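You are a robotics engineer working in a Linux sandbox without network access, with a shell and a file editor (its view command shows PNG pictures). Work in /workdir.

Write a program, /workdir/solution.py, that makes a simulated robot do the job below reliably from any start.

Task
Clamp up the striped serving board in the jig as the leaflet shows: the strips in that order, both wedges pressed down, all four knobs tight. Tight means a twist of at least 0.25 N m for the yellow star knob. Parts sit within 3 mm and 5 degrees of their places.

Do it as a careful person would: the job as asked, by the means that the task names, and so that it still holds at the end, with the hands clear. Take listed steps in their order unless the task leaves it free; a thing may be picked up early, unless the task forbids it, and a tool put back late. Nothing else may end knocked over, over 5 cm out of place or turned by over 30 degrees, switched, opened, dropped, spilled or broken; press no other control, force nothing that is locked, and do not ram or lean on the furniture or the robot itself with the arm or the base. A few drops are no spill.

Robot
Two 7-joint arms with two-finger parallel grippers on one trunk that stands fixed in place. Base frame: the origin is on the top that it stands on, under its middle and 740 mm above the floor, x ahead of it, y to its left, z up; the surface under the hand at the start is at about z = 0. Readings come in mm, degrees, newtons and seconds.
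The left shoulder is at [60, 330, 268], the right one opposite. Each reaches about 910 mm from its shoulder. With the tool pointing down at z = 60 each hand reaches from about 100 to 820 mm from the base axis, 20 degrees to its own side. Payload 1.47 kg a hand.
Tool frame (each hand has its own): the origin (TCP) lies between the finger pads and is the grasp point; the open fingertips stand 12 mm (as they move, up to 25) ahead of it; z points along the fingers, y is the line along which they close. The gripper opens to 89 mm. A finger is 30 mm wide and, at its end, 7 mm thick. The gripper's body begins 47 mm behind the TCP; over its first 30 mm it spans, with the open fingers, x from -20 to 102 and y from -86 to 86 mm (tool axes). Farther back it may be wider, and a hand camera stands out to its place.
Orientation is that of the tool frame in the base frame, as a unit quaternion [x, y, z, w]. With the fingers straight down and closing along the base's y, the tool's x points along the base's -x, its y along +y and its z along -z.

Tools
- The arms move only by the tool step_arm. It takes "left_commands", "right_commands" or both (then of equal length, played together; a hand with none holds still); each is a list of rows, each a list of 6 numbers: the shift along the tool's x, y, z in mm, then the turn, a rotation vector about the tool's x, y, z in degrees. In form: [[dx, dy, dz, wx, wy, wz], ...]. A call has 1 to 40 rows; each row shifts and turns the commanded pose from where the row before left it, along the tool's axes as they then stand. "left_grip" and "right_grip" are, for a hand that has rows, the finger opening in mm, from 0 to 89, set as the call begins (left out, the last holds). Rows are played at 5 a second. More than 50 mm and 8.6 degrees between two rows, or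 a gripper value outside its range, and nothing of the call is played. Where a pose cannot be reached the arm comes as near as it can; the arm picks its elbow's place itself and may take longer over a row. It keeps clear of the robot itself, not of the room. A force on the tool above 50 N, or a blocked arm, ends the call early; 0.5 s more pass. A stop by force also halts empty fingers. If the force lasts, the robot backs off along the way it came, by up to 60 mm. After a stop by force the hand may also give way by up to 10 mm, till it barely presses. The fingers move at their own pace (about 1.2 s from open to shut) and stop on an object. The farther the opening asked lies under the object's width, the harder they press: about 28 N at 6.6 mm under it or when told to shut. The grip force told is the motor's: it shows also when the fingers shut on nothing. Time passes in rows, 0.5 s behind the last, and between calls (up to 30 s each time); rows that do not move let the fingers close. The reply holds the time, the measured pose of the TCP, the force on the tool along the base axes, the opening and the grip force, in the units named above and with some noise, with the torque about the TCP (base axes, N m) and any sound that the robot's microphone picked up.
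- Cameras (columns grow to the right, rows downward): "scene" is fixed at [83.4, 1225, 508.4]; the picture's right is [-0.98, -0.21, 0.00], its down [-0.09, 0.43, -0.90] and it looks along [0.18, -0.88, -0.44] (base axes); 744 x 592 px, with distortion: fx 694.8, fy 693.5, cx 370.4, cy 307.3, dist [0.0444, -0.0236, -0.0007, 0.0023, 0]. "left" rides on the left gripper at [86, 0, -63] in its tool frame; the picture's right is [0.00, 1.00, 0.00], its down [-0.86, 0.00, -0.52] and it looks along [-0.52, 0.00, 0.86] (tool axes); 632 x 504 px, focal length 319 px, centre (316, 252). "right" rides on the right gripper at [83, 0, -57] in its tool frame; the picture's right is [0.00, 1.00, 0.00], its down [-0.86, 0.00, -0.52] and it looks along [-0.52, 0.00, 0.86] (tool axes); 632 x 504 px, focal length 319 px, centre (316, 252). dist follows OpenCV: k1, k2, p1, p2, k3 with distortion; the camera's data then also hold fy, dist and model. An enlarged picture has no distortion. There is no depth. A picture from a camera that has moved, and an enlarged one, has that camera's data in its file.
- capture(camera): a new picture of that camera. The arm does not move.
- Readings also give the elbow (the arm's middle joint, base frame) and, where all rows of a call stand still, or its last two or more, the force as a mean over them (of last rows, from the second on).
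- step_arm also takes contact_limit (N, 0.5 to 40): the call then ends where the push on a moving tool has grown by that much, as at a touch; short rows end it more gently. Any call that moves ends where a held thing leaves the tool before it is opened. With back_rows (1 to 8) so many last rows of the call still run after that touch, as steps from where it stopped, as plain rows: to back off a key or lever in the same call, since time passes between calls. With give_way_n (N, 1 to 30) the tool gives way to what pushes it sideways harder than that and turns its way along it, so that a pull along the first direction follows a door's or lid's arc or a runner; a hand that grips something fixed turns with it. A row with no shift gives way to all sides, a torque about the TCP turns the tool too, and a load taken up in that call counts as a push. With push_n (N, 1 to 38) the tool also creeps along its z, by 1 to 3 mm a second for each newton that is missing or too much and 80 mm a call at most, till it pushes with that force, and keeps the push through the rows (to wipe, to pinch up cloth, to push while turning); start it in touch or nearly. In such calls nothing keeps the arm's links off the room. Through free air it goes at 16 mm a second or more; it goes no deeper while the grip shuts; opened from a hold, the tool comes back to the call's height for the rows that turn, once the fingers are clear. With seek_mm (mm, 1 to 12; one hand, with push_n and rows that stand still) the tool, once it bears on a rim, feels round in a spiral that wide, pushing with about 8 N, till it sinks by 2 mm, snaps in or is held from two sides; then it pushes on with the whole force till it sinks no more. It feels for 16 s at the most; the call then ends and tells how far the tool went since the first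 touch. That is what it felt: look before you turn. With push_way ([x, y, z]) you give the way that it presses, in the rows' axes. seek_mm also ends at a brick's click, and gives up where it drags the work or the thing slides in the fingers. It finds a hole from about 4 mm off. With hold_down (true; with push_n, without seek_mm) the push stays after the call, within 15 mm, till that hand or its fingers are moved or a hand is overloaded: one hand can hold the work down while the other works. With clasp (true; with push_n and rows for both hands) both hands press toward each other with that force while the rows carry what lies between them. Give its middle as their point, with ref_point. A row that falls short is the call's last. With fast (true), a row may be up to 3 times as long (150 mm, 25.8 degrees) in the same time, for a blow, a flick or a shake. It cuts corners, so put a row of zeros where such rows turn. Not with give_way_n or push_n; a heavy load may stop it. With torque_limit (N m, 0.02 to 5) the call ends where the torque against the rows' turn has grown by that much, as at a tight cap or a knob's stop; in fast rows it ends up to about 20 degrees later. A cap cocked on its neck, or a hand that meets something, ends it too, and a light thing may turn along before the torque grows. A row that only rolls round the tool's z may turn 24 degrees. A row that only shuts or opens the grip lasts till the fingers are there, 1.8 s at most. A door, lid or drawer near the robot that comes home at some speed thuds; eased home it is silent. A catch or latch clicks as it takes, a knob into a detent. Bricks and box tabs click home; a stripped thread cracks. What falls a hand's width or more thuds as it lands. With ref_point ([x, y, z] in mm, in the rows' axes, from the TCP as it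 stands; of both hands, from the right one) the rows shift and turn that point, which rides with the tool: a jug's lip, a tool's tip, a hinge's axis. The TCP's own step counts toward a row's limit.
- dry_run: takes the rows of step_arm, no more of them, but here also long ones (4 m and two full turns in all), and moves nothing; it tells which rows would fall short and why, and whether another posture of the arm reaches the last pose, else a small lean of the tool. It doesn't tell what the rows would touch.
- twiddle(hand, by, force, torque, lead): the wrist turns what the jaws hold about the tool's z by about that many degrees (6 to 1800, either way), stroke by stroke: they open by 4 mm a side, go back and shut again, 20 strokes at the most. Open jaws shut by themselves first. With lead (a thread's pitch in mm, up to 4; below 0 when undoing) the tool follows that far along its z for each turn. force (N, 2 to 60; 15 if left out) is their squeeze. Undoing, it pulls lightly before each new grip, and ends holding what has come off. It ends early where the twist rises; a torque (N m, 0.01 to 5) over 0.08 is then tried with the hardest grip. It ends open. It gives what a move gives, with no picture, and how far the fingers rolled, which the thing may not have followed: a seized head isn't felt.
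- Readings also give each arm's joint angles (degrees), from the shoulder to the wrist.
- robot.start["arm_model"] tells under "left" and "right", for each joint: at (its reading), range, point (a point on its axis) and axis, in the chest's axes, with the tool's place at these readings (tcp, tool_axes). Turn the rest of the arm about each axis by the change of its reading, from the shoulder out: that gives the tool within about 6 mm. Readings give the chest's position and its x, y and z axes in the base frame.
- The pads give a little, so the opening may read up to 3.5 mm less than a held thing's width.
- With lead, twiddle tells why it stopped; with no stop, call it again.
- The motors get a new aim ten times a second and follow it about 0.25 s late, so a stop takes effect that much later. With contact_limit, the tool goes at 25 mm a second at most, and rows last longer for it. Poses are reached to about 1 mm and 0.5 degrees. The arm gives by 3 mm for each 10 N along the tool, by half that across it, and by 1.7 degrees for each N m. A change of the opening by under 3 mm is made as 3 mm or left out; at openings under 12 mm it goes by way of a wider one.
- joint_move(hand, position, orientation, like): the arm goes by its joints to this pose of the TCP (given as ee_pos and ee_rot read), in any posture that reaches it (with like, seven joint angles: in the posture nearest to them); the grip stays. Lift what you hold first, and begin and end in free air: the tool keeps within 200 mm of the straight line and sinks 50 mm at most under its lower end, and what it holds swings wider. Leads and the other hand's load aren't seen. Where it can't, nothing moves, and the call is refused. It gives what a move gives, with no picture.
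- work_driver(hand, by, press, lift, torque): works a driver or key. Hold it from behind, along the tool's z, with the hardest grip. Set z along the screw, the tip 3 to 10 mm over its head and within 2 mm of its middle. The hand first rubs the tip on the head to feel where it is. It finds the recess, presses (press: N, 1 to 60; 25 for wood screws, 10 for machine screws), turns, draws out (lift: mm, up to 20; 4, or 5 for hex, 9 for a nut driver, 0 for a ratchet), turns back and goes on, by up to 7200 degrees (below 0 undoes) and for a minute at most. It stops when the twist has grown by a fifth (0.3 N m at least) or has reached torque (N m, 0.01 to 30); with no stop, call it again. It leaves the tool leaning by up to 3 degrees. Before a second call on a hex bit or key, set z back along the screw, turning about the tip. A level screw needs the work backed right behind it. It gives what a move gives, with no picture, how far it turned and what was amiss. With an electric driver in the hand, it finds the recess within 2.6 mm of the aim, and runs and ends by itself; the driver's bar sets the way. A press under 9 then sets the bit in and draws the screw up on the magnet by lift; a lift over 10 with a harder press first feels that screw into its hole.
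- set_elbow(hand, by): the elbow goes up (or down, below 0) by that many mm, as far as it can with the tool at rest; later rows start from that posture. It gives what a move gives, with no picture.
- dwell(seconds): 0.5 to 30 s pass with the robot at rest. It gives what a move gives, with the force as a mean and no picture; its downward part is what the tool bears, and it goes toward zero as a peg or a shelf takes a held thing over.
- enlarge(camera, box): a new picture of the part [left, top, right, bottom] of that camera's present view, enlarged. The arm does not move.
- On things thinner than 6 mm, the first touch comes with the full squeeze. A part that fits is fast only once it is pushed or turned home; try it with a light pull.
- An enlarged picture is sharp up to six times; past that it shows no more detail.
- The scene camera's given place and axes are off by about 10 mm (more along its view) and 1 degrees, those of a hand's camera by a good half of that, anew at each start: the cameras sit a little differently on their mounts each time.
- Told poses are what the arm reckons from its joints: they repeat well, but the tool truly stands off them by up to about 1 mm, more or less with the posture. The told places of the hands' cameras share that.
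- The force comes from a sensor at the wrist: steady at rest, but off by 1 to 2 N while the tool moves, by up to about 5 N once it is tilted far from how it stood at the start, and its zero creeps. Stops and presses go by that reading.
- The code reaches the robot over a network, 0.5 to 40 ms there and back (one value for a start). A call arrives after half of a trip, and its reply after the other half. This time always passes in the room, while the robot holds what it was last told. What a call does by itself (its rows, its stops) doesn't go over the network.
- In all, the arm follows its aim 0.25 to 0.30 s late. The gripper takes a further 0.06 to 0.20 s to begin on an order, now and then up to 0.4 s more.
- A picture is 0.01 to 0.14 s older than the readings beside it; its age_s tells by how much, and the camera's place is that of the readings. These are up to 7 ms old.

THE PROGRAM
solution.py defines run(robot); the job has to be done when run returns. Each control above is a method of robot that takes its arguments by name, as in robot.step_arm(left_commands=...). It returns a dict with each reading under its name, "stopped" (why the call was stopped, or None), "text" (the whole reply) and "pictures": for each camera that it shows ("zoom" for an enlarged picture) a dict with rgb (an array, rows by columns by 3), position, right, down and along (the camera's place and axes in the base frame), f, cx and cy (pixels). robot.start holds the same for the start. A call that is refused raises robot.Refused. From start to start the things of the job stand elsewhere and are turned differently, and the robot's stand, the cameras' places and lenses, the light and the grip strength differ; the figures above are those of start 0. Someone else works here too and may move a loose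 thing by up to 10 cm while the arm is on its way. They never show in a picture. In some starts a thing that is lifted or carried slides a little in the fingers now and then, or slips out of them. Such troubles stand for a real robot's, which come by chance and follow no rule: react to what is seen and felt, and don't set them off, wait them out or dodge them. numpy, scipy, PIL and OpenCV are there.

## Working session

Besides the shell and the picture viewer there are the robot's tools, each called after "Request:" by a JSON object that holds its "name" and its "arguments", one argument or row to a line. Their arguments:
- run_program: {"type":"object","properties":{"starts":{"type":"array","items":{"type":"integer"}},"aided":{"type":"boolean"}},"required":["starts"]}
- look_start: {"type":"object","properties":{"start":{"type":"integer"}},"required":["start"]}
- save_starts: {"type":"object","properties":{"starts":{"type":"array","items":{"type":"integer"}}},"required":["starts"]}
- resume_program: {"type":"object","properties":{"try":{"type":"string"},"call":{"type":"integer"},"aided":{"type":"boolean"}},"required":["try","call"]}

Start 0 reads:
time_s: 0.0
left_ee_pos: [409.0, 522.2, 302.3]
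left_ee_rot: [0.0, 1.0, 0.0, 0.0]
left_contact_force: [0.0, 0.0, 0.0]
left_torque: [0.0, 0.0, 0.0]
left_opening: 88.8
left_grasp_force: 0.0
left_joint angles: [-56.6, -17.3, 24.1, 120.8, 7.2, 75.2, 144.7]
left_elbow: [55.1, 283.1, 562.1]
right_ee_pos: [461.2, 37.2, 348.9]
right_ee_rot: [0.0, 1.0, 0.0, 0.0]
right_contact_force: [0.0, 0.0, 0.0]
right_torque: [0.0, 0.0, 0.0]
right_opening: 88.8
right_grasp_force: 0.0
right_joint angles: [38.3, 13.9, 5.0, 79.8, -1.2, 86.4, -136.7]
right_elbow: [152.1, -251.0, 539.8]
chest position: [-0.1, 0.1, 268.0]
chest axes: [[1.0, 0.0, 0.0], [0.0, 1.0, 0.0], [0.0, 0.0, 1.0]]
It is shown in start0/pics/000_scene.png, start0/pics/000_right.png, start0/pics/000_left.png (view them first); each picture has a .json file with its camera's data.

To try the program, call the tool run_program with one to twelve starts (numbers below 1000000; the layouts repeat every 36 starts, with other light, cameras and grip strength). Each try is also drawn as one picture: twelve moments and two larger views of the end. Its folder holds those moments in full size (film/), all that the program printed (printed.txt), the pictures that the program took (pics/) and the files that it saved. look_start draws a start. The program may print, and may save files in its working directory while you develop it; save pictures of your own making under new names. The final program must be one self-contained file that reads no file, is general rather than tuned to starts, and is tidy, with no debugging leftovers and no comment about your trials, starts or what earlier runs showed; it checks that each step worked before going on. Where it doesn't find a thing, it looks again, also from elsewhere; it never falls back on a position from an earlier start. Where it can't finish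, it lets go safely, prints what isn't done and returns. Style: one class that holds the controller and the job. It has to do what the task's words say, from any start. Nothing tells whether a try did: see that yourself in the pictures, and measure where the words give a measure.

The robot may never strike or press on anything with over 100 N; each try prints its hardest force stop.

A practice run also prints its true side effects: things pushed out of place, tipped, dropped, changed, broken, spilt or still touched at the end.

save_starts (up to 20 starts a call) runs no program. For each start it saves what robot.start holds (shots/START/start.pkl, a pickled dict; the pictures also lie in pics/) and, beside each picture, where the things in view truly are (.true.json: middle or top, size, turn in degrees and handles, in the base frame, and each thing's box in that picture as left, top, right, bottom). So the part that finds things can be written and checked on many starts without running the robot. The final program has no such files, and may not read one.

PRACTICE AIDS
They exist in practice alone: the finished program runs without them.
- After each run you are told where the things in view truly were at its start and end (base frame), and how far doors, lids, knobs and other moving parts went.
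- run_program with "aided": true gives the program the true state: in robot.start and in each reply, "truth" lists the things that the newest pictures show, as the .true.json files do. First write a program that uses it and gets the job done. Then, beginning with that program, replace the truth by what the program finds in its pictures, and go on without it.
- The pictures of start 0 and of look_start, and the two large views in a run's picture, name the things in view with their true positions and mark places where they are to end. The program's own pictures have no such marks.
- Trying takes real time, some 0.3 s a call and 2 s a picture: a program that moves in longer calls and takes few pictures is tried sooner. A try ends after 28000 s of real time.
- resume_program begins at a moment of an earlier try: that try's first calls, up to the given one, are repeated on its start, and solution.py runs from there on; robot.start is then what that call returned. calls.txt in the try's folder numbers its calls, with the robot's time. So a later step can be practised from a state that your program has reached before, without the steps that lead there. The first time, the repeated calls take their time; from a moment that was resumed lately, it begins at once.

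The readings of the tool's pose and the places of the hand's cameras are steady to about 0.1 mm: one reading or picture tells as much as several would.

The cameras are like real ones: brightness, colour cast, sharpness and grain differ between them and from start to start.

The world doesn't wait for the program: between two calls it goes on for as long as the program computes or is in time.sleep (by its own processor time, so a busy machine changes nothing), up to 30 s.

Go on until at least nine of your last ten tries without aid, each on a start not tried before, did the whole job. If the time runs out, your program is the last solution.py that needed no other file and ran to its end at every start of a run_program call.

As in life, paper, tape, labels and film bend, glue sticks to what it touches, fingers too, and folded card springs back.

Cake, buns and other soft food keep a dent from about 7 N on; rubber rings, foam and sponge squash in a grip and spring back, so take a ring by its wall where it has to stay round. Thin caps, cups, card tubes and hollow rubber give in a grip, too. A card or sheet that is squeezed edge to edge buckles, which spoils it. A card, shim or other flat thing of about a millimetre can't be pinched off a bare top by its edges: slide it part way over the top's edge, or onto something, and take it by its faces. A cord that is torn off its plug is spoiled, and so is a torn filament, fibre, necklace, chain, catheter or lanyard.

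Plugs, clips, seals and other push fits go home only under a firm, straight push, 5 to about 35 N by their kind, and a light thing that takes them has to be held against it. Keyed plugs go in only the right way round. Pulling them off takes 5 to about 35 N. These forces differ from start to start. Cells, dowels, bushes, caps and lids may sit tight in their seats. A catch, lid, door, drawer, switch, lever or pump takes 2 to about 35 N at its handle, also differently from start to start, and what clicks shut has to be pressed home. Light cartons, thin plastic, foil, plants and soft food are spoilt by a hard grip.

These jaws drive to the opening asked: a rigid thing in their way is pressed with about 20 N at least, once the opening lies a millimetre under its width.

```bash
cd /workdir; ls -laR . | head -50; cat start0/pics/*.json; nproc; free -g; python3 -V; pip list 2>/dev/null
```

```text
.:
total 16
drwxr-xr-x  4 agent agent 4096 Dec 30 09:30 .
drwxr-xr-x 22 root  root  4096 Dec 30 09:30 ..
drwxr-xr-x  2 agent agent 4096 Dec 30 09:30 pics
drwxr-xr-x  3 agent agent 4096 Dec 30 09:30 start0

./pics:
total 8
drwxr-xr-x 2 agent agent 4096 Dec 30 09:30 .
drwxr-xr-x 4 agent agent 4096 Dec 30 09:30 ..

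./start0:
total 12
drwxr-xr-x 3 agent agent 4096 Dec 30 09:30 .
drwxr-xr-x 4 agent agent 4096 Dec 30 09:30 ..
drwxr-xr-x 2 agent agent 4096 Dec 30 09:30 pics

./start0/pics:
total 1416
drwxr-xr-x 2 agent agent   4096 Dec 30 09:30 .
drwxr-xr-x 3 agent agent   4096 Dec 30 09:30 ..
-rw-r--r-- 1 agent agent    191 Jan  1  1970 000_left.json
-rw-r--r-- 1 agent agent 395586 Jan  1  1970 000_left.png
-rw-r--r-- 1 agent agent    192 Jan  1  1970 000_right.json
-rw-r--r-- 1 agent agent 391697 Jan  1  1970 000_right.png
-rw-r--r-- 1 agent agent    275 Jan  1  1970 000_scene.json
-rw-r--r-- 1 agent agent 636958 Jan  1  1970 000_scene.png
{"position": [324.0, 523.3, 365.6], "right": [0.0008, 1.0, 0.0001], "down": [0.856, -0.0006, 0.5171], "along": [0.5171, -0.0004, -0.856], "f": 319.2, "cx": 316.0, "cy": 252.0, "age_s": 0.037}{"position": [378.4, 36.5, 406.2], "right": [0.0009, 1.0, -0.0002], "down": [0.8559, -0.0006, 0.5171], "along": [0.5171, -0.0006, -0.8559], "f": 319.2, "cx": 316.0, "cy": 252.0, "age_s": 0.03}{"position": [83.4, 1225.0, 508.4], "right": [-0.9786, -0.2059, 0.0], "down": [-0.0906, 0.4304, -0.8981], "along": [0.1849, -0.8788, -0.4399], "f": 694.8, "cx": 370.4, "cy": 307.3, "fy": 693.5, "dist": [0.0444, -0.0236, -0.0007, 0.0023, 0], "model": "radial", "age_s": 0.015}2
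               total        used        free      shared  buff/cache   available
Mem:               3           0           3           0           0           3
Swap:              0           0           0
Python 3.13.15
```

View /workdir/start0/pics/000_scene.png

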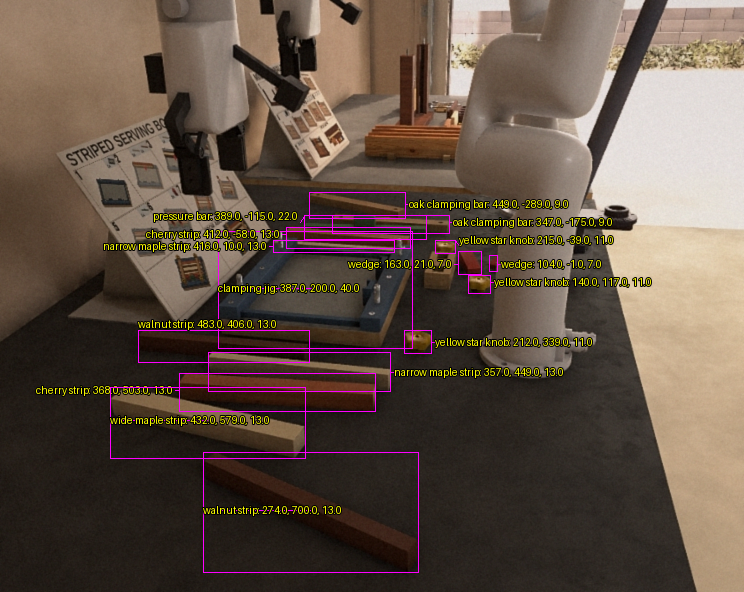

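View /workdir/start0/pics/000_right.png

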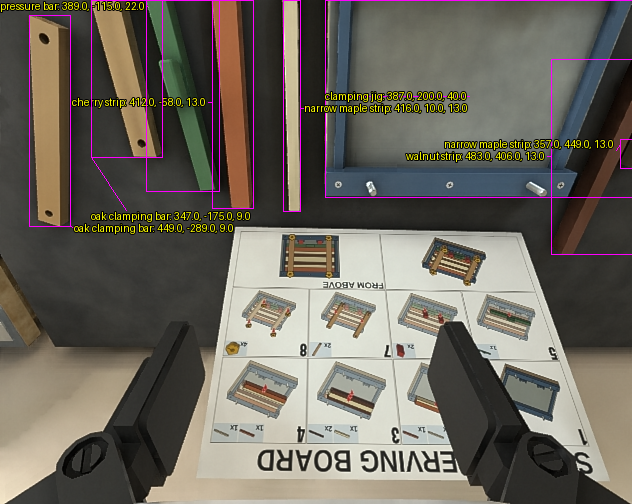

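View /workdir/start0/pics/000_left.png

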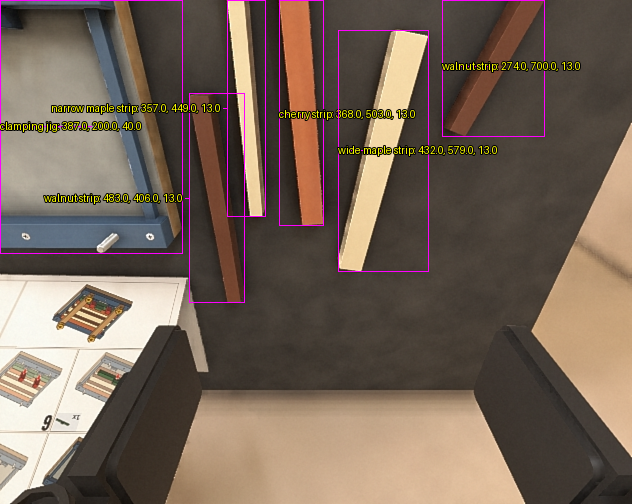

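Request:
{"name": "save_starts", "arguments": {
  "starts": [0,1,2,3,4,5,6,7,8,9,10,11,12,13,14,15,16,17,18,19]
}}

```text
shots/0: start.pkl, pics/000_scene.true.json, pics/000_right.true.json, pics/000_left.true.json
shots/1: start.pkl, pics/000_scene.true.json, pics/000_right.true.json, pics/000_left.true.json
shots/2: start.pkl, pics/000_scene.true.json, pics/000_right.true.json, pics/000_left.true.json
shots/3: start.pkl, pics/000_scene.true.json, pics/000_right.true.json, pics/000_left.true.json
shots/4: start.pkl, pics/000_scene.true.json, pics/000_right.true.json, pics/000_left.true.json
shots/5: start.pkl, pics/000_scene.true.json, pics/000_right.true.json, pics/000_left.true.json
shots/6: start.pkl, pics/000_scene.true.json, pics/000_right.true.json, pics/000_left.true.json
shots/7: start.pkl, pics/000_scene.true.json, pics/000_right.true.json, pics/000_left.true.json
shots/8: start.pkl, pics/000_scene.true.json, pics/000_right.true.json, pics/000_left.true.json
shots/9: start.pkl, pics/000_scene.true.json, pics/000_right.true.json, pics/000_left.true.json
shots/10: start.pkl, pics/000_scene.true.json, pics/000_right.true.json, pics/000_left.true.json
shots/11: start.pkl, pics/000_scene.true.json, pics/000_right.true.json, pics/000_left.true.json
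shots/12: start.pkl, pics/000_scene.true.json, pics/000_right.true.json, pics/000_left.true.json
shots/13: start.pkl, pics/000_scene.true.json, pics/000_right.true.json, pics/000_left.true.json
shots/14: start.pkl, pics/000_scene.true.json, pics/000_right.true.json, pics/000_left.true.json
shots/15: start.pkl, pics/000_scene.true.json, pics/000_right.true.json, pics/000_left.true.json
shots/16: start.pkl, pics/000_scene.true.json, pics/000_right.true.json, pics/000_left.true.json
shots/17: start.pkl, pics/000_scene.true.json, pics/000_right.true.json, pics/000_left.true.json
shots/18: start.pkl, pics/000_scene.true.json, pics/000_right.true.json, pics/000_left.true.json
shots/19: start.pkl, pics/000_scene.true.json, pics/000_right.true.json, pics/000_left.true.json
```

Request:
{"name": "look_start", "arguments": {
  "start": 1
}}

```text
time_s: 0.0
left_ee_pos: [380.3, 263.6, 311.9]
left_ee_rot: [-0.001, 1.0, 0.0, 0.0]
left_contact_force: [0.0, 0.0, 0.0]
left_torque: [0.0, 0.0, 0.0]
left_opening: 88.7
left_grasp_force: 0.2
left_joint angles: [68.2, -42.7, -39.9, 129.3, -25.8, 86.4, -141.5]
left_elbow: [28.1, 499.2, 511.0]
right_ee_pos: [436.4, -153.4, 259.3]
right_ee_rot: [0.0, 1.0, 0.0, 0.0]
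right_contact_force: [0.0, 0.0, 0.0]
right_torque: [0.0, 0.0, 0.0]
right_opening: 88.7
right_grasp_force: 0.2
right_joint angles: [83.4, -19.5, -52.0, 123.4, -16.4, 69.7, -141.1]
right_elbow: [93.2, -402.1, 555.0]
chest position: [-0.1, -0.1, 268.2]
chest axes: [[1.0, 0.0004, 0.0], [-0.0004, 1.0, 0.0], [0.0, 0.0, 1.0]]
pictures: runs/002_start1/pics/000_scene.png, runs/002_start1/pics/000_right.png, runs/002_start1/pics/000_left.png
```

```bash
cd /workdir; ls; ls -R shots/0 runs; cat shots/0/pics/000_scene.true.json; python3 -c "
import pickle
d=pickle.load(open('shots/0/start.pkl','rb'))
for k,v in d.items():
    if k=='pictures':
        for c,p in v.items(): print(c,{a:(b.shape if a=='rgb' else b) for a,b in p.items()})
    else: print(k,repr(v))
"; python3 -c "import cv2,scipy,numpy,PIL;print(cv2.__version__,scipy.__version__,numpy.__version__,PIL.__version__)"
```

```text
pics
runs
shots
start0
runs:
002_start1

runs/002_start1:
pics

runs/002_start1/pics:
000_left.json
000_left.png
000_right.json
000_right.png
000_scene.json
000_scene.png

shots/0:
pics
start.pkl

shots/0/pics:
000_left.json
000_left.png
000_left.true.json
000_right.json
000_right.png
000_right.true.json
000_scene.json
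000_scene.png
000_scene.true.json
{"time_s": 0.0, "things": [{"name": "clamping jig", "centre": [387.0, 200.0, 40.0], "size": [300.0, 246.0, 79.0], "yaw": -90.0, "tilt": 0, "foot_top_z": [0.0, 79.0], "box": [218, 231, 412, 348]}, {"name": "cherry strip", "centre": [368.0, 503.0, 13.0], "size": [250.0, 24.0, 25.0], "yaw": 4.0, "tilt": 0, "foot_top_z": [0.0, 25.0], "box": [179, 373, 375, 411]}, {"name": "narrow maple strip", "centre": [416.0, 10.0, 13.0], "size": [250.0, 14.0, 25.0], "yaw": -1.0, "tilt": 0, "foot_top_z": [0.0, 25.0], "box": [273, 240, 394, 252]}, {"name": "walnut strip", "centre": [483.0, 406.0, 13.0], "size": [250.0, 18.0, 25.0], "yaw": 0.0, "tilt": 0, "foot_top_z": [0.0, 25.0], "box": [138, 330, 309, 362]}, {"name": "wide maple strip", "centre": [432.0, 579.0, 13.0], "size": [250.0, 28.0, 25.0], "yaw": -9.0, "tilt": 0, "foot_top_z": [0.0, 25.0], "box": [110, 387, 305, 458]}, {"name": "walnut strip", "centre": [274.0, 700.0, 13.0], "size": [250.0, 18.0, 25.0], "yaw": -20.0, "tilt": 0, "foot_top_z": [0.0, 25.0], "box": [203, 452, 418, 572]}, {"name": "narrow maple strip", "centre": [357.0, 449.0, 13.0], "size": [250.0, 14.0, 25.0], "yaw": 0.0, "tilt": 0, "foot_top_z": [0.0, 25.0], "box": [208, 352, 390, 391]}, {"name": "cherry strip", "centre": [412.0, -58.0, 13.0], "size": [250.0, 24.0, 25.0], "yaw": -2.0, "tilt": 0, "foot_top_z": [0.0, 25.0], "box": [286, 227, 410, 248]}, {"name": "pressure bar", "centre": [389.0, -115.0, 22.0], "size": [250.0, 20.0, 44.0], "yaw": 5.0, "tilt": 0, "foot_top_z": [0.0, 44.0], "box": [304, 215, 426, 239]}, {"name": "wedge", "centre": [163.0, 21.0, 7.0], "size": [24.0, 23.0, 60.0], "yaw": 20.0, "tilt": 82, "foot_top_z": [-8.0, 22.0], "box": [458, 251, 481, 274]}, {"name": "oak clamping bar", "centre": [347.0, -175.0, 9.0], "size":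 [28.0, 248.0, 18.0], "yaw": 89.0, "tilt": 0, "foot_top_z": [0.0, 18.0], "box": [332, 215, 449, 233]}, {"name": "wedge", "centre": [104.0, -1.0, 7.0], "size": [24.0, 23.0, 60.0], "yaw": -24.0, "tilt": 82, "foot_top_z": [-8.0, 22.0], "box": [489, 255, 497, 271]}, {"name": "oak clamping bar", "centre": [449.0, -289.0, 9.0], "size": [28.0, 248.0, 18.0], "yaw": -112.0, "tilt": 0, "foot_top_z": [0.0, 18.0], "box": [309, 192, 405, 218]}, {"name": "yellow star knob", "centre": [140.0, 117.0, 11.0], "size": [38.0, 36.0, 22.0], "yaw": 166.0, "tilt": 0, "foot_top_z": [0.0, 22.0], "box": [468, 275, 490, 293]}, {"name": "yellow star knob", "centre": [212.0, 339.0, 11.0], "size": [38.0, 36.0, 22.0], "yaw": -106.0, "tilt": 0, "foot_top_z": [0.0, 22.0], "box": [404, 330, 431, 353]}, {"name": "yellow star knob", "centre": [215.0, -39.0, 11.0], "size": [38.0, 36.0, 22.0], "yaw": 39.0, "tilt": 0, "foot_top_z": [0.0, 22.0], "box": [435, 240, 455, 253]}]}stopped None
text 'time_s: 0.0\nleft_ee_pos: [409.0, 522.2, 302.3]\nleft_ee_rot: [0.0, 1.0, 0.0, 0.0]\nleft_contact_force: [0.0, 0.0, 0.0]\nleft_torque: [0.0, 0.0, 0.0]\nleft_opening: 88.8\nleft_grasp_force: 0.0\nleft_joint angles: [-56.6, -17.3, 24.1, 120.8, 7.2, 75.2, 144.7]\nleft_elbow: [55.1, 283.1, 562.1]\nright_ee_pos: [461.2, 37.2, 348.9]\nright_ee_rot: [0.0, 1.0, 0.0, 0.0]\nright_contact_force: [0.0, 0.0, 0.0]\nright_torque: [0.0, 0.0, 0.0]\nright_opening: 88.8\nright_grasp_force: 0.0\nright_joint angles: [38.3, 13.9, 5.0, 79.8, -1.2, 86.4, -136.7]\nright_elbow: [152.1, -251.0, 539.8]\nchest position: [-0.1, 0.1, 268.0]\nchest axes: [[1.0, 0.0, 0.0], [0.0, 1.0, 0.0], [0.0, 0.0, 1.0]]'
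time_s 0.0
left_ee_pos [409.0, 522.2, 302.3]
left_ee_rot [0.0, 1.0, 0.0, 0.0]
left_contact_force [0.0, 0.0, 0.0]
left_torque [0.0, 0.0, 0.0]
left_opening 88.8
left_grasp_force 0.0
left_joint angles [-56.6, -17.3, 24.1, 120.8, 7.2, 75.2, 144.7]
left_elbow [55.1, 283.1, 562.1]
right_ee_pos [461.2, 37.2, 348.9]
right_ee_rot [0.0, 1.0, 0.0, 0.0]
right_contact_force [0.0, 0.0, 0.0]
right_torque [0.0, 0.0, 0.0]
right_opening 88.8
right_grasp_force 0.0
right_joint angles [38.3, 13.9, 5.0, 79.8, -1.2, 86.4, -136.7]
right_elbow [152.1, -251.0, 539.8]
chest position [-0.1, 0.1, 268.0]
chest axes [[1.0, 0.0, 0.0], [0.0, 1.0, 0.0], [0.0, 0.0, 1.0]]
scene {'position': array([  83.4, 1225. ,  508.4]), 'right': array([-0.9786, -0.2059,  0.    ]), 'down': array([-0.0906,  0.4304, -0.8981]), 'along': array([ 0.1849, -0.8788, -0.4399]), 'f': 694.8, 'cx': 370.4, 'cy': 307.3, 'fy': 693.5, 'dist': array([ 0.0444, -0.0236, -0.0007,  0.0023,  0.    ]), 'model': 'radial', 'age_s': 0.015, 'rgb': (592, 744, 3)}
right {'position': array([378.4,  36.5, 406.2]), 'right': array([ 9.e-04,  1.e+00, -2.e-04]), 'down': array([ 8.559e-01, -6.000e-04,  5.171e-01]), 'along': array([ 5.171e-01, -6.000e-04, -8.559e-01]), 'f': 319.2, 'cx': 316.0, 'cy': 252.0, 'age_s': 0.03, 'rgb': (504, 632, 3)}
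left {'position': array([324. , 523.3, 365.6]), 'right': array([8.e-04, 1.e+00, 1.e-04]), 'down': array([ 8.560e-01, -6.000e-04,  5.171e-01]), 'along': array([ 5.171e-01, -4.000e-04, -8.560e-01]), 'f': 319.2, 'cx': 316.0, 'cy': 252.0, 'age_s': 0.037, 'rgb': (504, 632, 3)}
arm_model {'left': {'at': [-56.57, -17.35, 24.11, 120.79, 7.23, 75.23, 144.7], 'range': [[-175.0, 175.0], [-116.0, 118.0], [-175.0, 175.0], [-3.0, 181.0], [-175.0, 175.0], [-95.0, 178.0], [-175.0, 175.0]], 'point': [[60.0, 330.0, 0.0], [60.0, 330.0, 0.0], [11.9, 257.1, 279.7], [55.0, 283.4, 294.0], [346.9, 478.2, 281.1], [346.9, 478.2, 281.1], [408.9, 522.1, 184.1]], 'axis': [[0.0, 0.0, -1.0], [-0.8346, 0.5509, 0.0], [0.1643, 0.2489, -0.9545], [-0.547, 0.8282, 0.1218], [-0.7892, -0.5588, 0.2547], [-0.5778, 0.8162, 0.0001], [0.0, -0.0002, 1.0]], 'slides': [False, False, False, False, False, False, False], 'tcp': [408.9, 522.1, 34.3], 'tool_axes': [[-1.0, 0.0001, 0.0], [0.0001, 1.0, 0.0002], [0.0, 0.0002, -1.0]]}, 'right': {'at': [38.27, 13.89, 5.04, 79.79, -1.21, 86.38, -136.75], 'range': [[-175.0, 175.0], [-116.0, 118.0], [-175.0, 175.0], [-3.0, 181.0], [-175.0, 175.0], [-95.0, 178.0], [-175.0, 175.0]], 'point': [[60.0, -330.0, 0.0], [60.0, -330.0, 0.0], [115.2, -286.4, 284.5], [152.2, -251.4, 271.9], [405.9, -15.0, 327.6], [405.9, -15.0, 327.6], [461.2, 37.0, 230.6]], 'axis': [[0.0, 0.0, 1.0], [-0.6194, 0.7851, 0.0], [0.1884, 0.1487, 0.9708], [-0.684, 0.7292, 0.0211], [0.727, 0.6837, -0.0632], [-0.6851, 0.7284, 0.0], [-0.0001, -0.0001, -1.0]], 'slides': [False, False, False, False, False, False, False], 'tcp': [461.2, 37.0, 80.8], 'tool_axes': [[-1.0, 0.0002, 0.0001], [0.0002, 1.0, -0.0001], [-0.0001, -0.0001, -1.0]]}}
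4.12.0 1.16.1 2.3.5 12.3.0
```

View /workdir/runs/002_start1/pics/000_scene.png

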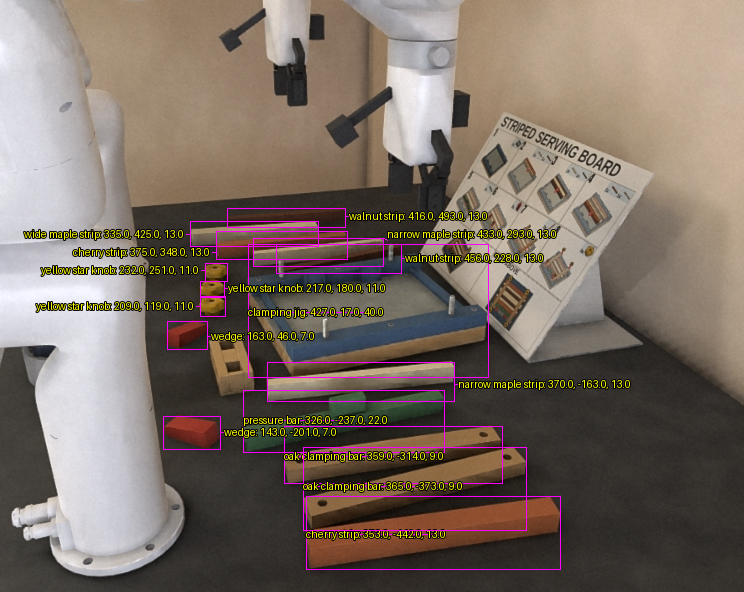

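Request:
{"name": "save_starts", "arguments": {
  "starts": [20,21,22,23,24,25,26,27,28,29,30,31,32,33,34,35]
}}

```text
shots/20: start.pkl, pics/000_scene.true.json, pics/000_right.true.json, pics/000_left.true.json
shots/21: start.pkl, pics/000_scene.true.json, pics/000_right.true.json, pics/000_left.true.json
shots/22: start.pkl, pics/000_scene.true.json, pics/000_right.true.json, pics/000_left.true.json
shots/23: start.pkl, pics/000_scene.true.json, pics/000_right.true.json, pics/000_left.true.json
shots/24: start.pkl, pics/000_scene.true.json, pics/000_right.true.json, pics/000_left.true.json
shots/25: start.pkl, pics/000_scene.true.json, pics/000_right.true.json, pics/000_left.true.json
shots/26: start.pkl, pics/000_scene.true.json, pics/000_right.true.json, pics/000_left.true.json
shots/27: start.pkl, pics/000_scene.true.json, pics/000_right.true.json, pics/000_left.true.json
shots/28: start.pkl, pics/000_scene.true.json, pics/000_right.true.json, pics/000_left.true.json
shots/29: start.pkl, pics/000_scene.true.json, pics/000_right.true.json, pics/000_left.true.json
shots/30: start.pkl, pics/000_scene.true.json, pics/000_right.true.json, pics/000_left.true.json
shots/31: start.pkl, pics/000_scene.true.json, pics/000_right.true.json, pics/000_left.true.json
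shots/32: start.pkl, pics/000_scene.true.json, pics/000_right.true.json, pics/000_left.true.json
shots/33: start.pkl, pics/000_scene.true.json, pics/000_right.true.json, pics/000_left.true.json
shots/34: start.pkl, pics/000_scene.true.json, pics/000_right.true.json, pics/000_left.true.json
shots/35: start.pkl, pics/000_scene.true.json, pics/000_right.true.json, pics/000_left.true.json
```

```bash
cd /workdir; mkdir -p dev; cat > dev/tab.py <<'E'
import json,pickle,sys,numpy as np
for s in range(36):
    th={}
    for c in ['scene','left','right']:
        for t in json.load(open(f'shots/{s}/pics/000_{c}.true.json'))['things']:
            th[(t['name'],tuple(t['centre']))]=t
    d=pickle.load(open(f'shots/{s}/start.pkl','rb'))
    print('==',s,'cam',d['pictures']['scene']['position'],'L',d['left_ee_pos'],'R',d['right_ee_pos'],'chest',d['chest position'])
    short={'clamping jig':'JIG','cherry strip':'ch','narrow maple strip':'nm','walnut strip':'wa','wide maple strip':'wm','pressure bar':'PB','wedge':'W','oak clamping bar':'OAK','yellow star knob':'K'}
    print('  ',' '.join(f"{short.get(t['name'],t['name'])}({t['centre'][0]:.0f},{t['centre'][1]:.0f},{t['yaw']:.0f}{'' if t['tilt']==0 else ',t%d'%t['tilt']})" for t in sorted(th.values(),key=lambda t:(t['name'] in('wedge','yellow star knob'),t['name']=='wedge',t['centre'][1]))))
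E
python3 dev/tab.py
```

```text
== 0 cam [  83.4 1225.   508.4] L [409.0, 522.2, 302.3] R [461.2, 37.2, 348.9] chest [-0.1, 0.1, 268.0]
   OAK(449,-289,-112) OAK(347,-175,89) PB(389,-115,5) ch(412,-58,-2) nm(416,10,-1) JIG(387,200,-90) wa(483,406,0) nm(357,449,0) ch(368,503,4) wm(432,579,-9) wa(274,700,-20) K(215,-39,39) K(140,117,166) K(212,339,-106) W(104,-1,-24,t82) W(163,21,20,t82)
== 1 cam [ 115.4 -912.2  506.3] L [380.3, 263.6, 311.9] R [436.4, -153.4, 259.3] chest [-0.1, -0.1, 268.2]
   ch(353,-442,173) OAK(365,-373,-88) OAK(359,-314,-95) PB(326,-237,1) nm(370,-163,-7) JIG(427,17,-176) wa(456,228,12) nm(433,293,-1) ch(375,348,-2) wm(335,425,-5) wa(416,493,-3) K(209,119,108) K(217,180,178) K(232,251,-20) W(143,-201,47,t82) W(163,46,-48,t82)
== 2 cam [-317.6 -330.9  900.3] L [410.8, 213.6, 294.3] R [368.6, -131.9, 351.1] chest [-0.0, 0.0, 268.0]
   OAK(472,-342,-71) OAK(437,-228,84) PB(395,-158,175) ch(370,-110,0) nm(451,-47,-6) JIG(387,150,-90) wa(366,346,-1) nm(388,399,-3) ch(356,461,0) wm(243,527,-7) wa(479,631,-180) K(140,-114,170) K(103,100,-171) K(101,194,160) W(263,-247,178,t82) W(196,-122,52,t82)
== 3 cam [ 196.7 -804.3  470.4] L [363.9, 525.0, 359.2] R [461.7, 26.9, 281.5] chest [-0.1, 0.1, 268.0]
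   OAK(316,-318,-79) OAK(432,-217,-87) PB(356,-159,-6) ch(400,-91,5) nm(398,-32,5) JIG(387,150,-90) wa(342,350,2) nm(273,389,178) ch(345,452,3) wm(446,524,8) wa(371,600,177) K(157,119,-130) K(56,154,51) K(160,310,22) W(115,-160,-139,t82) W(184,214,-54,t82)
== 4 cam [ 132.9 -747.1  465.3] L [68.7, 730.3, 324.7] R [459.1, 57.9, 257.6] chest [-0.1, 0.1, 267.9]
   OAK(392,-249,-91) OAK(398,-149,-87) PB(342,-71,10) ch(430,-6,-1) nm(370,40,0) JIG(426,217,-9) wa(469,422,10) nm(285,486,-1) ch(215,582,175) wm(401,653,1) wa(414,702,-177) K(186,244,-121) K(169,349,59) K(273,411,-127) W(133,47,112,t82) W(87,180,-135,t82)
== 5 cam [ -15.4 1171.7  530. ] L [378.2, 464.5, 308.9] R [462.6, 16.7, 336.4] chest [0.0, -0.2, 268.1]
   OAK(458,-269,-93) OAK(473,-181,-87) PB(393,-118,4) ch(385,-58,5) nm(380,8,-10) serving board leaflet(712,196,-89) JIG(433,197,173) wa(406,380,-7) nm(476,432,1) ch(360,474,2) wm(375,565,0) wa(305,678,-155) K(163,268,94) K(179,342,-165) K(189,453,-12) W(216,-32,-17,t82)
== 6 cam [127.6 796.9 553.1] L [461.7, 31.5, 303.1] R [415.4, -467.0, 281.9] chest [0.2, 0.2, 268.0]
   OAK(366,-686,-91) OAK(291,-568,-102) PB(523,-452,-177) ch(327,-405,0) nm(399,-353,8) JIG(387,-150,-90) wa(398,51,5) nm(384,127,-4) wa(123,134,97) wm(429,188,0) ch(446,321,-162) K(53,-248,-162) K(176,-62,139) K(213,73,-93) W(139,-204,56,t82) W(215,-162,0,t82)
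== 7 cam [  -4.4 1082.1  589.9] L [405.9, 495.6, 292.5] R [454.5, 84.6, 294.8] chest [0.1, -0.0, 268.0]
   OAK(364,-272,106) OAK(326,-178,-86) PB(402,-124,1) ch(356,-58,3) nm(370,-10,0) JIG(435,141,178) wa(400,407,-2) nm(388,454,-2) ch(365,503,-3) wm(344,562,-5) wa(236,670,22) K(224,295,-50) K(438,343,20) K(187,452,-128) W(128,229,-152,t82) W(325,349,-114,t82)
== 8 cam [ -51.  1029.6  579.9] L [410.0, 500.1, 259.6] R [461.8, 32.9, 350.9] chest [-0.1, -0.0, 267.9]
   OAK(397,-358,36) OAK(346,-213,-89) PB(355,-159,4) ch(436,-109,178) nm(370,-60,0) JIG(438,166,-94) nm(400,379,-5) wa(439,456,176) wm(370,526,-2) wa(365,586,-1) ch(367,646,-170) K(153,207,120) K(193,278,-26) K(269,449,-146) W(228,-46,-45,t82) W(233,130,78,t82)
== 9 cam [  54.8   17.3 1212.2] L [386.4, 65.8, 314.2] R [424.0, -342.4, 254.7] chest [-0.0, 0.1, 268.0]
   ch(255,-588,172) OAK(195,-505,-79) OAK(447,-410,-90) PB(328,-342,-176) nm(417,-265,-3) JIG(387,-50,-90) wa(358,160,-1) nm(343,205,3) ch(329,256,4) wm(346,321,-5) wa(490,446,-150) K(177,50,21) K(77,61,70) K(165,141,128) W(110,-192,61,t82) W(153,-63,-102,t82)
== 10 cam [-280.9  440.9 1050.2] L [382.2, 261.1, 285.6] R [381.1, -88.9, 343.8] chest [-0.2, -0.0, 267.8]
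   OAK(483,-458,-109) OAK(321,-325,-89) PB(383,-266,2) ch(348,-207,1) nm(385,-152,-5) JIG(387,50,-90) wa(458,232,2) nm(507,314,-168) wm(392,392,-6) wa(320,468,171) ch(318,577,5) K(77,66,-99) K(131,221,-62) K(256,267,-62) W(130,-42,115,t82) W(172,127,168,t82)
== 11 cam [ -404.2 -1254.2   552.1] L [452.0, 98.1, 270.8] R [455.0, -364.8, 287.9] chest [-0.1, 0.0, 267.9]
   OAK(376,-539,-142) OAK(372,-399,-89) PB(408,-342,2) ch(364,-301,0) nm(377,-255,-4) JIG(417,-13,-171) wa(432,191,-14) nm(98,218,5) ch(370,260,0) wm(462,311,3) wa(207,438,-163) K(178,-324,165) K(441,-196,-85) K(162,50,-38) K(202,138,-150) W(107,-131,98,t82)
== 12 cam [-102.9  -26.6 1207.8] L [354.1, 297.8, 352.4] R [390.3, -29.3, 309.7] chest [-0.0, 0.0, 268.0]
   OAK(444,-364,46) OAK(391,-224,-92) PB(380,-164,7) ch(365,-104,1) nm(448,-56,3) JIG(387,150,-90) wa(333,336,4) nm(294,384,177) ch(370,460,0) wm(373,526,-7) wa(404,654,179) K(214,162,-98) K(101,199,-60) K(180,241,-96) W(186,-159,-34,t82) W(153,-32,21,t82)
== 13 cam [-1175.1 -1824.9  1007.6] L [462.8, 2.2, 331.8] R [337.6, -316.3, 351.3] chest [-0.0, -0.1, 268.1]
   PB(515,-623,4) OAK(370,-533,-93) OAK(313,-458,-83) ch(300,-398,-1) nm(405,-334,-5) JIG(412,-157,176) wa(133,77,-89) nm(378,91,-171) ch(370,160,0) wa(376,283,-3) wm(251,347,9) K(194,25,74) K(198,146,-57) K(395,222,14) W(73,-175,-77,t82) W(77,-94,55,t82)
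== 14 cam [  37.3 -364.5 1195.8] L [387.7, 56.4, 302.8] R [412.8, -290.7, 259.0] chest [-0.1, 0.1, 267.9]
   OAK(398,-547,-142) OAK(375,-404,-90) PB(412,-358,1) ch(362,-306,1) nm(397,-240,-3) JIG(430,-75,-179) wa(358,139,0) nm(492,191,0) ch(383,259,2) wm(347,309,1) wa(386,386,-168) K(210,-71,172) K(205,5,-112) K(115,237,-171) W(84,-156,63,t82) W(139,54,-150,t82)
== 15 cam [ -357.1 -1029.9   609.2] L [383.9, -75.6, 353.4] R [359.3, -440.7, 359.4] chest [-0.0, -0.1, 267.9]
   OAK(370,-675,-90) OAK(429,-621,-94) PB(361,-570,1) ch(358,-516,2) nm(446,-463,-2) JIG(387,-250,-90) wa(361,-60,-6) nm(372,-12,1) ch(352,55,-3) wm(382,125,-3) wa(465,238,-154) K(144,-517,155) K(197,-219,-139) K(101,-24,-127) W(466,-766,-92,t82) W(95,-100,-117,t82)
== 16 cam [  25.1 -265.  1483.5] L [347.6, 180.1, 355.3] R [366.7, -137.1, 330.2] chest [-0.0, 0.0, 268.1]
   OAK(408,-428,-95) OAK(395,-331,-89) PB(328,-265,-174) ch(346,-206,1) nm(485,-156,0) JIG(387,50,-90) nm(214,228,86) wa(372,258,0) ch(371,322,6) wm(434,434,0) wa(524,541,169) K(207,20,-174) K(153,80,123) K(60,204,34) W(598,-225,96) W(169,-180,20,t82)
== 17 cam [-294.4  882.3  401.1] L [408.4, 218.4, 324.3] R [367.2, -137.7, 317.2] chest [0.1, -0.1, 268.0]
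   OAK(296,-415,112) OAK(378,-308,-90) PB(395,-246,0) ch(263,-199,0) nm(413,-129,-1) JIG(387,50,-90) wa(425,243,-5) nm(388,305,1) ch(435,346,-2) wm(368,459,25) wa(408,562,-178) K(116,22,-78) K(72,165,120) K(189,289,-39) W(200,-277,136,t82) W(150,-83,-27,t82)
== 18 cam [ -689.3 -1089.2   643.7] L [461.6, 32.3, 293.5] R [432.2, -412.9, 341.8] chest [0.0, -0.0, 267.7]
   OAK(331,-568,-85) OAK(228,-427,91) PB(365,-359,3) ch(390,-302,0) nm(375,-225,-1) JIG(387,-50,-90) wa(348,142,-3) nm(370,182,179) ch(341,246,6) wm(283,312,-2) wa(329,413,174) K(187,-363,53) K(152,-79,-2) K(194,41,-40) W(25,-125,38,t82) W(118,34,-22,t82)
== 19 cam [  77.8 1024.   382.3] L [426.4, 180.3, 280.8] R [428.3, -174.4, 280.7] chest [-0.0, 0.1, 267.9]
   OAK(317,-484,-83) OAK(507,-354,-109) PB(441,-262,3) ch(358,-199,2) nm(317,-152,-1) JIG(387,50,-90) wa(349,230,0) nm(356,296,-3) ch(370,351,-4) wm(309,409,0) wa(480,517,-6) K(203,78,-105) K(120,137,16) K(188,311,-131) W(146,-263,107,t82) W(140,192,-100,t82)
== 20 cam [  96.1 1193.7  591.2] L [68.3, 730.8, 324.6] R [461.6, 27.7, 343.1] chest [-0.0, 0.1, 268.1]
   OAK(268,-225,79) OAK(312,-125,-95) PB(418,-63,1) ch(351,-12,2) nm(451,71,4) JIG(429,248,-8) wa(379,456,4) nm(427,552,-6) ch(405,624,-179) wa(263,685,8) wm(429,779,-176) K(191,284,-175) K(178,440,57) K(126,521,61) W(166,-2,126,t82) W(206,362,-123,t82)
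== 21 cam [ -68.8 1151.9  604.5] L [411.3, 491.5, 263.5] R [385.9, 66.1, 354.1] chest [-0.1, 0.0, 267.8]
   OAK(408,-276,-134) OAK(382,-101,-90) PB(370,-60,0) ch(377,-8,3) nm(370,40,0) wedge stand(210,125,-90) JIG(387,250,-90) wa(373,445,6) nm(151,506,105) ch(392,513,4) wm(402,605,2) wa(460,735,-40) K(206,15,111) K(215,244,116) W(410,72,-95,t82) W(144,256,2,t82)
== 22 cam [-124.7   27.4 1173.7] L [466.9, 214.1, 287.6] R [372.8, -119.8, 333.1] chest [-0.1, 0.1, 267.9]
   OAK(370,-476,101) OAK(374,-333,-98) PB(478,-262,6) ch(370,-210,0) nm(417,-166,-2) JIG(387,50,-90) wa(365,263,0) nm(370,305,0) ch(388,349,-4) wm(252,442,-8) wa(428,551,24) K(205,-170,52) K(109,155,91) K(193,339,121) W(114,-109,-49,t82) W(190,98,-169,t82)
== 23 cam [  78.5 -963.5  420.9] L [344.3, 186.5, 359.8] R [352.2, -171.1, 355.0] chest [0.1, -0.1, 267.7]
   OAK(387,-426,-106) OAK(361,-317,-93) PB(351,-256,1) ch(372,-207,-4) nm(391,-156,-4) JIG(448,11,0) wa(403,188,-5) nm(455,247,2) ch(418,351,3) wm(342,428,-6) wa(436,550,-172) K(143,-96,-79) K(230,43,-29) K(224,190,-26) W(112,26,-93,t82) W(135,115,-90,t82)
== 24 cam [ 122.4 -220.8 1172.5] L [457.9, 66.2, 230.3] R [375.1, -270.5, 349.2] chest [0.1, 0.0, 268.0]
   OAK(275,-538,-93) OAK(424,-418,85) PB(370,-360,0) ch(428,-312,-5) nm(370,-260,0) JIG(435,-59,78) wa(375,149,-2) nm(434,224,-4) ch(421,280,-2) wm(348,335,-3) wa(384,451,145) K(194,-81,-115) K(124,-56,37) K(86,195,-136) W(202,-342,169,t82) W(139,-238,123)
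== 25 cam [ -46.3 -155.2 1253.1] L [431.9, 166.4, 291.5] R [420.2, -193.4, 290.2] chest [-0.0, 0.0, 267.9]
   OAK(447,-438,-65) OAK(391,-320,-86) PB(366,-268,1) ch(370,-210,0) nm(407,-159,5) JIG(450,2,1) nm(439,217,-6) wa(374,263,1) ch(409,364,0) wm(370,415,0) wa(348,566,-129) K(84,0,120) K(105,121,-59) K(210,181,-127) W(111,-173,155,t82) W(232,61,25,t82)
== 26 cam [ 233.6 1172.9  541. ] L [415.2, 405.6, 359.2] R [389.3, -42.2, 299.4] chest [0.0, 0.1, 268.0]
   OAK(482,-318,94) OAK(370,-215,-90) PB(302,-165,-5) ch(370,-110,0) nm(325,-64,3) JIG(387,150,-90) wa(389,370,1) nm(370,405,0) ch(460,463,171) wm(511,545,0) wa(256,629,15) K(118,25,-15) K(209,273,15) K(247,492,19) W(134,114,40,t82) W(105,210,150,t82)
== 27 cam [  56.1 1158.   566.1] L [330.3, 495.0, 358.8] R [384.2, 75.0, 311.2] chest [-0.0, -0.2, 268.0]
   nm(274,-277,-7) OAK(368,-179,-89) OAK(355,-123,-87) ch(152,-84,75) PB(351,-70,2) JIG(440,232,90) wa(414,483,19) ch(370,560,0) wm(398,607,-1) nm(424,659,-4) wa(418,750,-165) K(125,84,-23) K(212,369,-123) K(150,403,-98) W(370,-5,-143,t82) W(234,248,72,t82)
== 28 cam [-112.2  -86.  1183. ] L [366.6, 136.3, 356.6] R [443.8, -221.9, 262.9] chest [-0.2, 0.0, 268.0]
   OAK(406,-566,-104) OAK(439,-415,-96) PB(396,-338,0) ch(428,-297,180) nm(377,-227,-2) JIG(426,-32,-163) wa(347,168,2) nm(370,205,0) ch(318,259,2) wm(366,314,0) wa(307,384,-176) K(119,-41,105) K(174,92,40) K(108,192,178) W(192,16,153,t82) W(80,81,120,t82)
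== 29 cam [-131.2 -160.6 1105.7] L [382.2, 85.3, 356.6] R [401.3, -229.5, 312.9] chest [-0.1, 0.0, 268.0]
   OAK(370,-475,-90) OAK(408,-427,-90) PB(395,-375,-3) ch(341,-315,-7) nm(390,-233,3) JIG(387,-50,-90) wa(342,155,-2) nm(314,202,176) ch(370,260,0) wm(355,308,2) wa(411,397,7) K(75,-67,33) K(136,47,8) K(88,125,30) W(435,-542,58,t82) W(190,-76,166,t82)
== 30 cam [ -357.  -1274.2   418.2] L [381.1, 93.3, 309.9] R [336.4, -200.8, 350.3] chest [0.0, -0.1, 268.0]
   OAK(406,-546,76) OAK(450,-422,-89) PB(404,-365,6) ch(386,-312,1) nm(378,-243,9) JIG(387,-50,-90) wa(406,135,-3) nm(302,192,-4) ch(387,255,6) wa(370,370,0) wm(313,468,154) K(205,-5,-98) K(133,144,26) K(184,335,-50) W(205,-317,144,t82) W(207,-74,38,t82)
== 31 cam [  231.9 -1037.    492.5] L [383.7, 75.8, 335.9] R [502.9, -371.7, 252.0] chest [-0.0, 0.0, 268.1]
   OAK(344,-515,-65) OAK(291,-409,-92) PB(351,-350,0) ch(376,-297,-4) nm(339,-250,-178) JIG(387,-50,-90) wa(349,149,-3) nm(338,208,-1) ch(375,254,4) wm(368,310,-1) wa(401,414,24) K(192,-30,-126) K(145,199,-135) K(202,316,-47) W(129,-235,91,t82) W(139,-114,122,t82)
== 32 cam [-133.6   22.3 1181.1] L [381.3, 88.9, 294.3] R [415.4, -204.1, 290.0] chest [-0.0, 0.0, 268.1]
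   PB(339,-519,-168) OAK(271,-429,-91) OAK(392,-360,-89) ch(421,-281,166) nm(332,-205,-3) JIG(319,-17,89) wa(95,75,81) nm(121,230,-2) ch(305,316,-2) wm(326,369,-1) wa(347,480,-172) K(225,-329,152) K(169,178,71) K(407,262,-175) W(81,-132,-46,t82) W(335,254,6,t82)
== 33 cam [-93.  -18.4 774.3] L [462.6, 22.8, 274.2] R [449.2, -354.0, 290.2] chest [0.1, 0.0, 268.1]
   PB(358,-359,1) ch(389,-317,0) nm(409,-271,-3) JIG(421,-47,73) serving board leaflet(711,-38,-91) wa(370,155,0) nm(275,202,-180) ch(421,246,-2) wm(353,312,0) wa(384,402,6) K(121,-226,168) K(155,25,98) K(218,33,15) K(64,69,93) W(199,-339,4,t82) W(146,-107,-156,t82)
== 34 cam [-642.5 1151.5  692.3] L [408.1, 494.0, 261.8] R [461.5, 31.3, 297.4] chest [0.1, 0.1, 268.0]
   OAK(342,-223,111) OAK(385,-106,-88) PB(394,-5,-6) nm(370,40,0) ch(385,94,-7) JIG(437,297,177) wa(391,460,-1) nm(374,498,1) ch(306,558,-2) wm(334,613,4) wa(489,667,178) K(174,263,150) K(178,422,149) K(148,500,-90) W(128,76,-97,t82) W(53,132,69,t82)
== 35 cam [ 176.6 -990.2  529.4] L [387.5, 57.1, 338.3] R [371.5, -275.9, 306.6] chest [0.1, -0.0, 268.1]
   OAK(274,-524,-75) OAK(411,-428,-88) PB(315,-357,-6) ch(289,-298,-2) nm(373,-240,-3) JIG(387,-50,-90) wa(355,144,1) nm(349,202,-2) ch(410,257,-178) wa(512,327,177) wm(448,496,-18) K(104,-48,30) K(134,35,154) K(106,135,65) W(85,-125,114,t82) W(212,-44,5,t82)
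```

```bash
cd /workdir; cat > solution.py <<'E'
import numpy as np
from scipy.spatial.transform import Rotation as Rot
def run(robot):
    print(robot.start.keys())
    print(robot.start.get('truth'))
    r=robot.enlarge(camera='right',box=[200,220,400,380])
    r=robot.enlarge(camera='right',box=[380,220,580,380])
    r=robot.enlarge(camera='right',box=[190,340,390,500])
    r=robot.enlarge(camera='right',box=[370,340,570,500])
    r=robot.enlarge(camera='right',box=[260,220,360,300])
    r=robot.enlarge(camera='right',box=[405,220,505,300])
    r=robot.enlarge(camera='scene',box=[210,200,510,380])
    print(r['text'])
    print({k:v for k,v in r['pictures']['zoom'].items() if k!='rgb'}, r['pictures']['zoom']['rgb'].shape, r['pictures'].keys())
E
```

```text
(no output)
```

Request:
{"name": "run_program", "arguments": {
  "starts": [0],
  "aided": true
}}

```text
start 0: the program ran to its end; ended at 0 s after 7 calls; force stops 0; side effects: none; picture: runs/004_start0/film.png
truly, at the start (base frame, mm): clamping jig middle [387.0, 200.0, 40.0], turned -90.0 degrees; cherry strip middle [368.0, 503.0, 13.0], turned 4.0 degrees; narrow maple strip middle [416.0, 10.0, 13.0], turned -1.0 degrees; walnut strip middle [483.0, 406.0, 13.0], turned 0.0 degrees; wide maple strip middle [432.0, 579.0, 13.0], turned -9.0 degrees; walnut strip middle [274.0, 700.0, 13.0], turned -20.0 degrees; narrow maple strip middle [357.0, 449.0, 13.0], turned 0.0 degrees; cherry strip middle [412.0, -58.0, 13.0], turned -2.0 degrees; pressure bar middle [389.0, -115.0, 22.0], turned 5.0 degrees; wedge middle [163.0, 21.0, 7.0], turned 20.0 degrees; oak clamping bar middle [347.0, -175.0, 9.0], turned 89.0 degrees; wedge middle [104.0, -1.0, 7.0], turned -24.0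 degrees; oak clamping bar middle [449.0, -289.0, 9.0], turned -112.0 degrees; yellow star knob middle [140.0, 117.0, 11.0], turned 166.0 degrees; yellow star knob middle [212.0, 339.0, 11.0], turned -106.0 degrees; yellow star knob middle [215.0, -39.0, 11.0], turned 39.0 degrees
truly, at the end (base frame, mm): clamping jig middle [387.0, 200.0, 40.0], turned -90.0 degrees; cherry strip middle [368.0, 503.0, 13.0], turned 4.0 degrees; narrow maple strip middle [416.0, 10.0, 13.0], turned -1.0 degrees; walnut strip middle [483.0, 406.0, 13.0], turned 0.0 degrees; wide maple strip middle [432.0, 579.0, 13.0], turned -9.0 degrees; walnut strip middle [274.0, 700.0, 13.0], turned -20.0 degrees; narrow maple strip middle [357.0, 449.0, 13.0], turned 0.0 degrees; cherry strip middle [412.0, -58.0, 13.0], turned -2.0 degrees; pressure bar middle [389.0, -115.0, 22.0], turned 5.0 degrees; wedge middle [163.0, 21.0, 7.0], turned 20.0 degrees; oak clamping bar middle [347.0, -175.0, 9.0], turned 89.0 degrees; wedge middle [104.0, -1.0, 7.0], turned -24.0 degrees; oak clamping bar middle [449.0, -289.0, 9.0], turned -112.0 degrees; yellow star knob middle [140.0, 117.0, 11.0], turned 166.0 degrees; yellow star knob middle [212.0, 339.0, 11.0], turned -106.0 degrees; yellow star knob middle [215.0, -39.0, 11.0], turned 39.0 degrees
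0.0, 40.0], 'size': [300.0, 246.0, 79.0], 'yaw': -90.0, 'tilt': 0, 'foot_top_z': [0.0, 79.0]}, {'name': 'cherry strip', 'centre': [368.0, 503.0, 13.0], 'size': [250.0, 24.0, 25.0], 'yaw': 4.0, 'tilt': 0, 'foot_top_z': [0.0, 25.0]}, {'name': 'narrow maple strip', 'centre': [416.0, 10.0, 13.0], 'size': [250.0, 14.0, 25.0], 'yaw': -1.0, 'tilt': 0, 'foot_top_z': [0.0, 25.0]}, {'name': 'walnut strip', 'centre': [483.0, 406.0, 13.0], 'size': [250.0, 18.0, 25.0], 'yaw': 0.0, 'tilt': 0, 'foot_top_z': [0.0, 25.0]}, {'name': 'wide maple strip', 'centre': [432.0, 579.0, 13.0], 'size': [250.0, 28.0, 25.0], 'yaw': -9.0, 'tilt': 0, 'foot_top_z': [0.0, 25.0]}, {'name': 'walnut strip', 'centre': [274.0, 700.0, 13.0], 'size': [250.0, 18.0, 25.0], 'yaw': -20.0, 'tilt': 0, 'foot_top_z': [0.0, 25.0]}, {'name': 'narrow maple strip', 'centre': [357.0, 449.0, 13.0], 'size': [250.0, 14.0, 25.0], 'yaw': 0.0, 'tilt': 0, 'foot_top_z': [0.0, 25.0]}, {'name': 'cherry strip', 'centre': [412.0, -58.0, 13.0], 'size': [250.0, 24.0, 25.0], 'yaw': -2.0, 'tilt': 0, 'foot_top_z': [0.0, 25.0]}, {'name': 'pressure bar', 'centre': [389.0, -115.0, 22.0], 'size': [250.0, 20.0, 44.0], 'yaw': 5.0, 'tilt': 0, 'foot_top_z': [0.0, 44.0]}, {'name': 'wedge', 'centre': [163.0, 21.0, 7.0], 'size': [24.0, 23.0, 60.0], 'yaw': 20.0, 'tilt': 82, 'foot_top_z': [-8.0, 22.0]}, {'name': 'oak clamping bar', 'centre': [347.0, -175.0, 9.0], 'size': [28.0, 248.0, 18.0], 'yaw': 89.0, 'tilt': 0, 'foot_top_z': [0.0, 18.0]}, {'name': 'wedge', 'centre': [104.0, -1.0, 7.0], 'size': [24.0, 23.0, 60.0], 'yaw': -24.0, 'tilt': 82, 'foot_top_z': [-8.0, 22.0]}, {'name': 'oak clamping bar', 'centre': [449.0, -289.0, 9.0], 'size': [28.0, 248.0, 18.0], 'yaw': -112.0, 'tilt': 0, 'foot_top_z': [0.0, 18.0]}, {'name': 'yellow star knob', 'centre': [140.0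, 117.0, 11.0], 'size': [38.0, 36.0, 22.0], 'yaw': 166.0, 'tilt': 0, 'foot_top_z': [0.0, 22.0]}, {'name': 'yellow star knob', 'centre': [212.0, 339.0, 11.0], 'size': [38.0, 36.0, 22.0], 'yaw': -106.0, 'tilt': 0, 'foot_top_z': [0.0, 22.0]}, {'name': 'yellow star knob', 'centre': [215.0, -39.0, 11.0], 'size': [38.0, 36.0, 22.0], 'yaw': 39.0, 'tilt': 0, 'foot_top_z': [0.0, 22.0]}]
2.49 times; it has an f, cx and cy of its own
{'position': array([  83.4, 1225. ,  508.4]), 'right': array([-0.9786, -0.2059,  0.    ]), 'down': array([-0.0906,  0.4304, -0.8981]), 'along': array([ 0.1849, -0.8788, -0.4399]), 'f': 1726.6, 'cx': 398.2, 'cy': 337.9, 'age_s': 0.035} (590, 744, 3) dict_keys(['zoom'])
```

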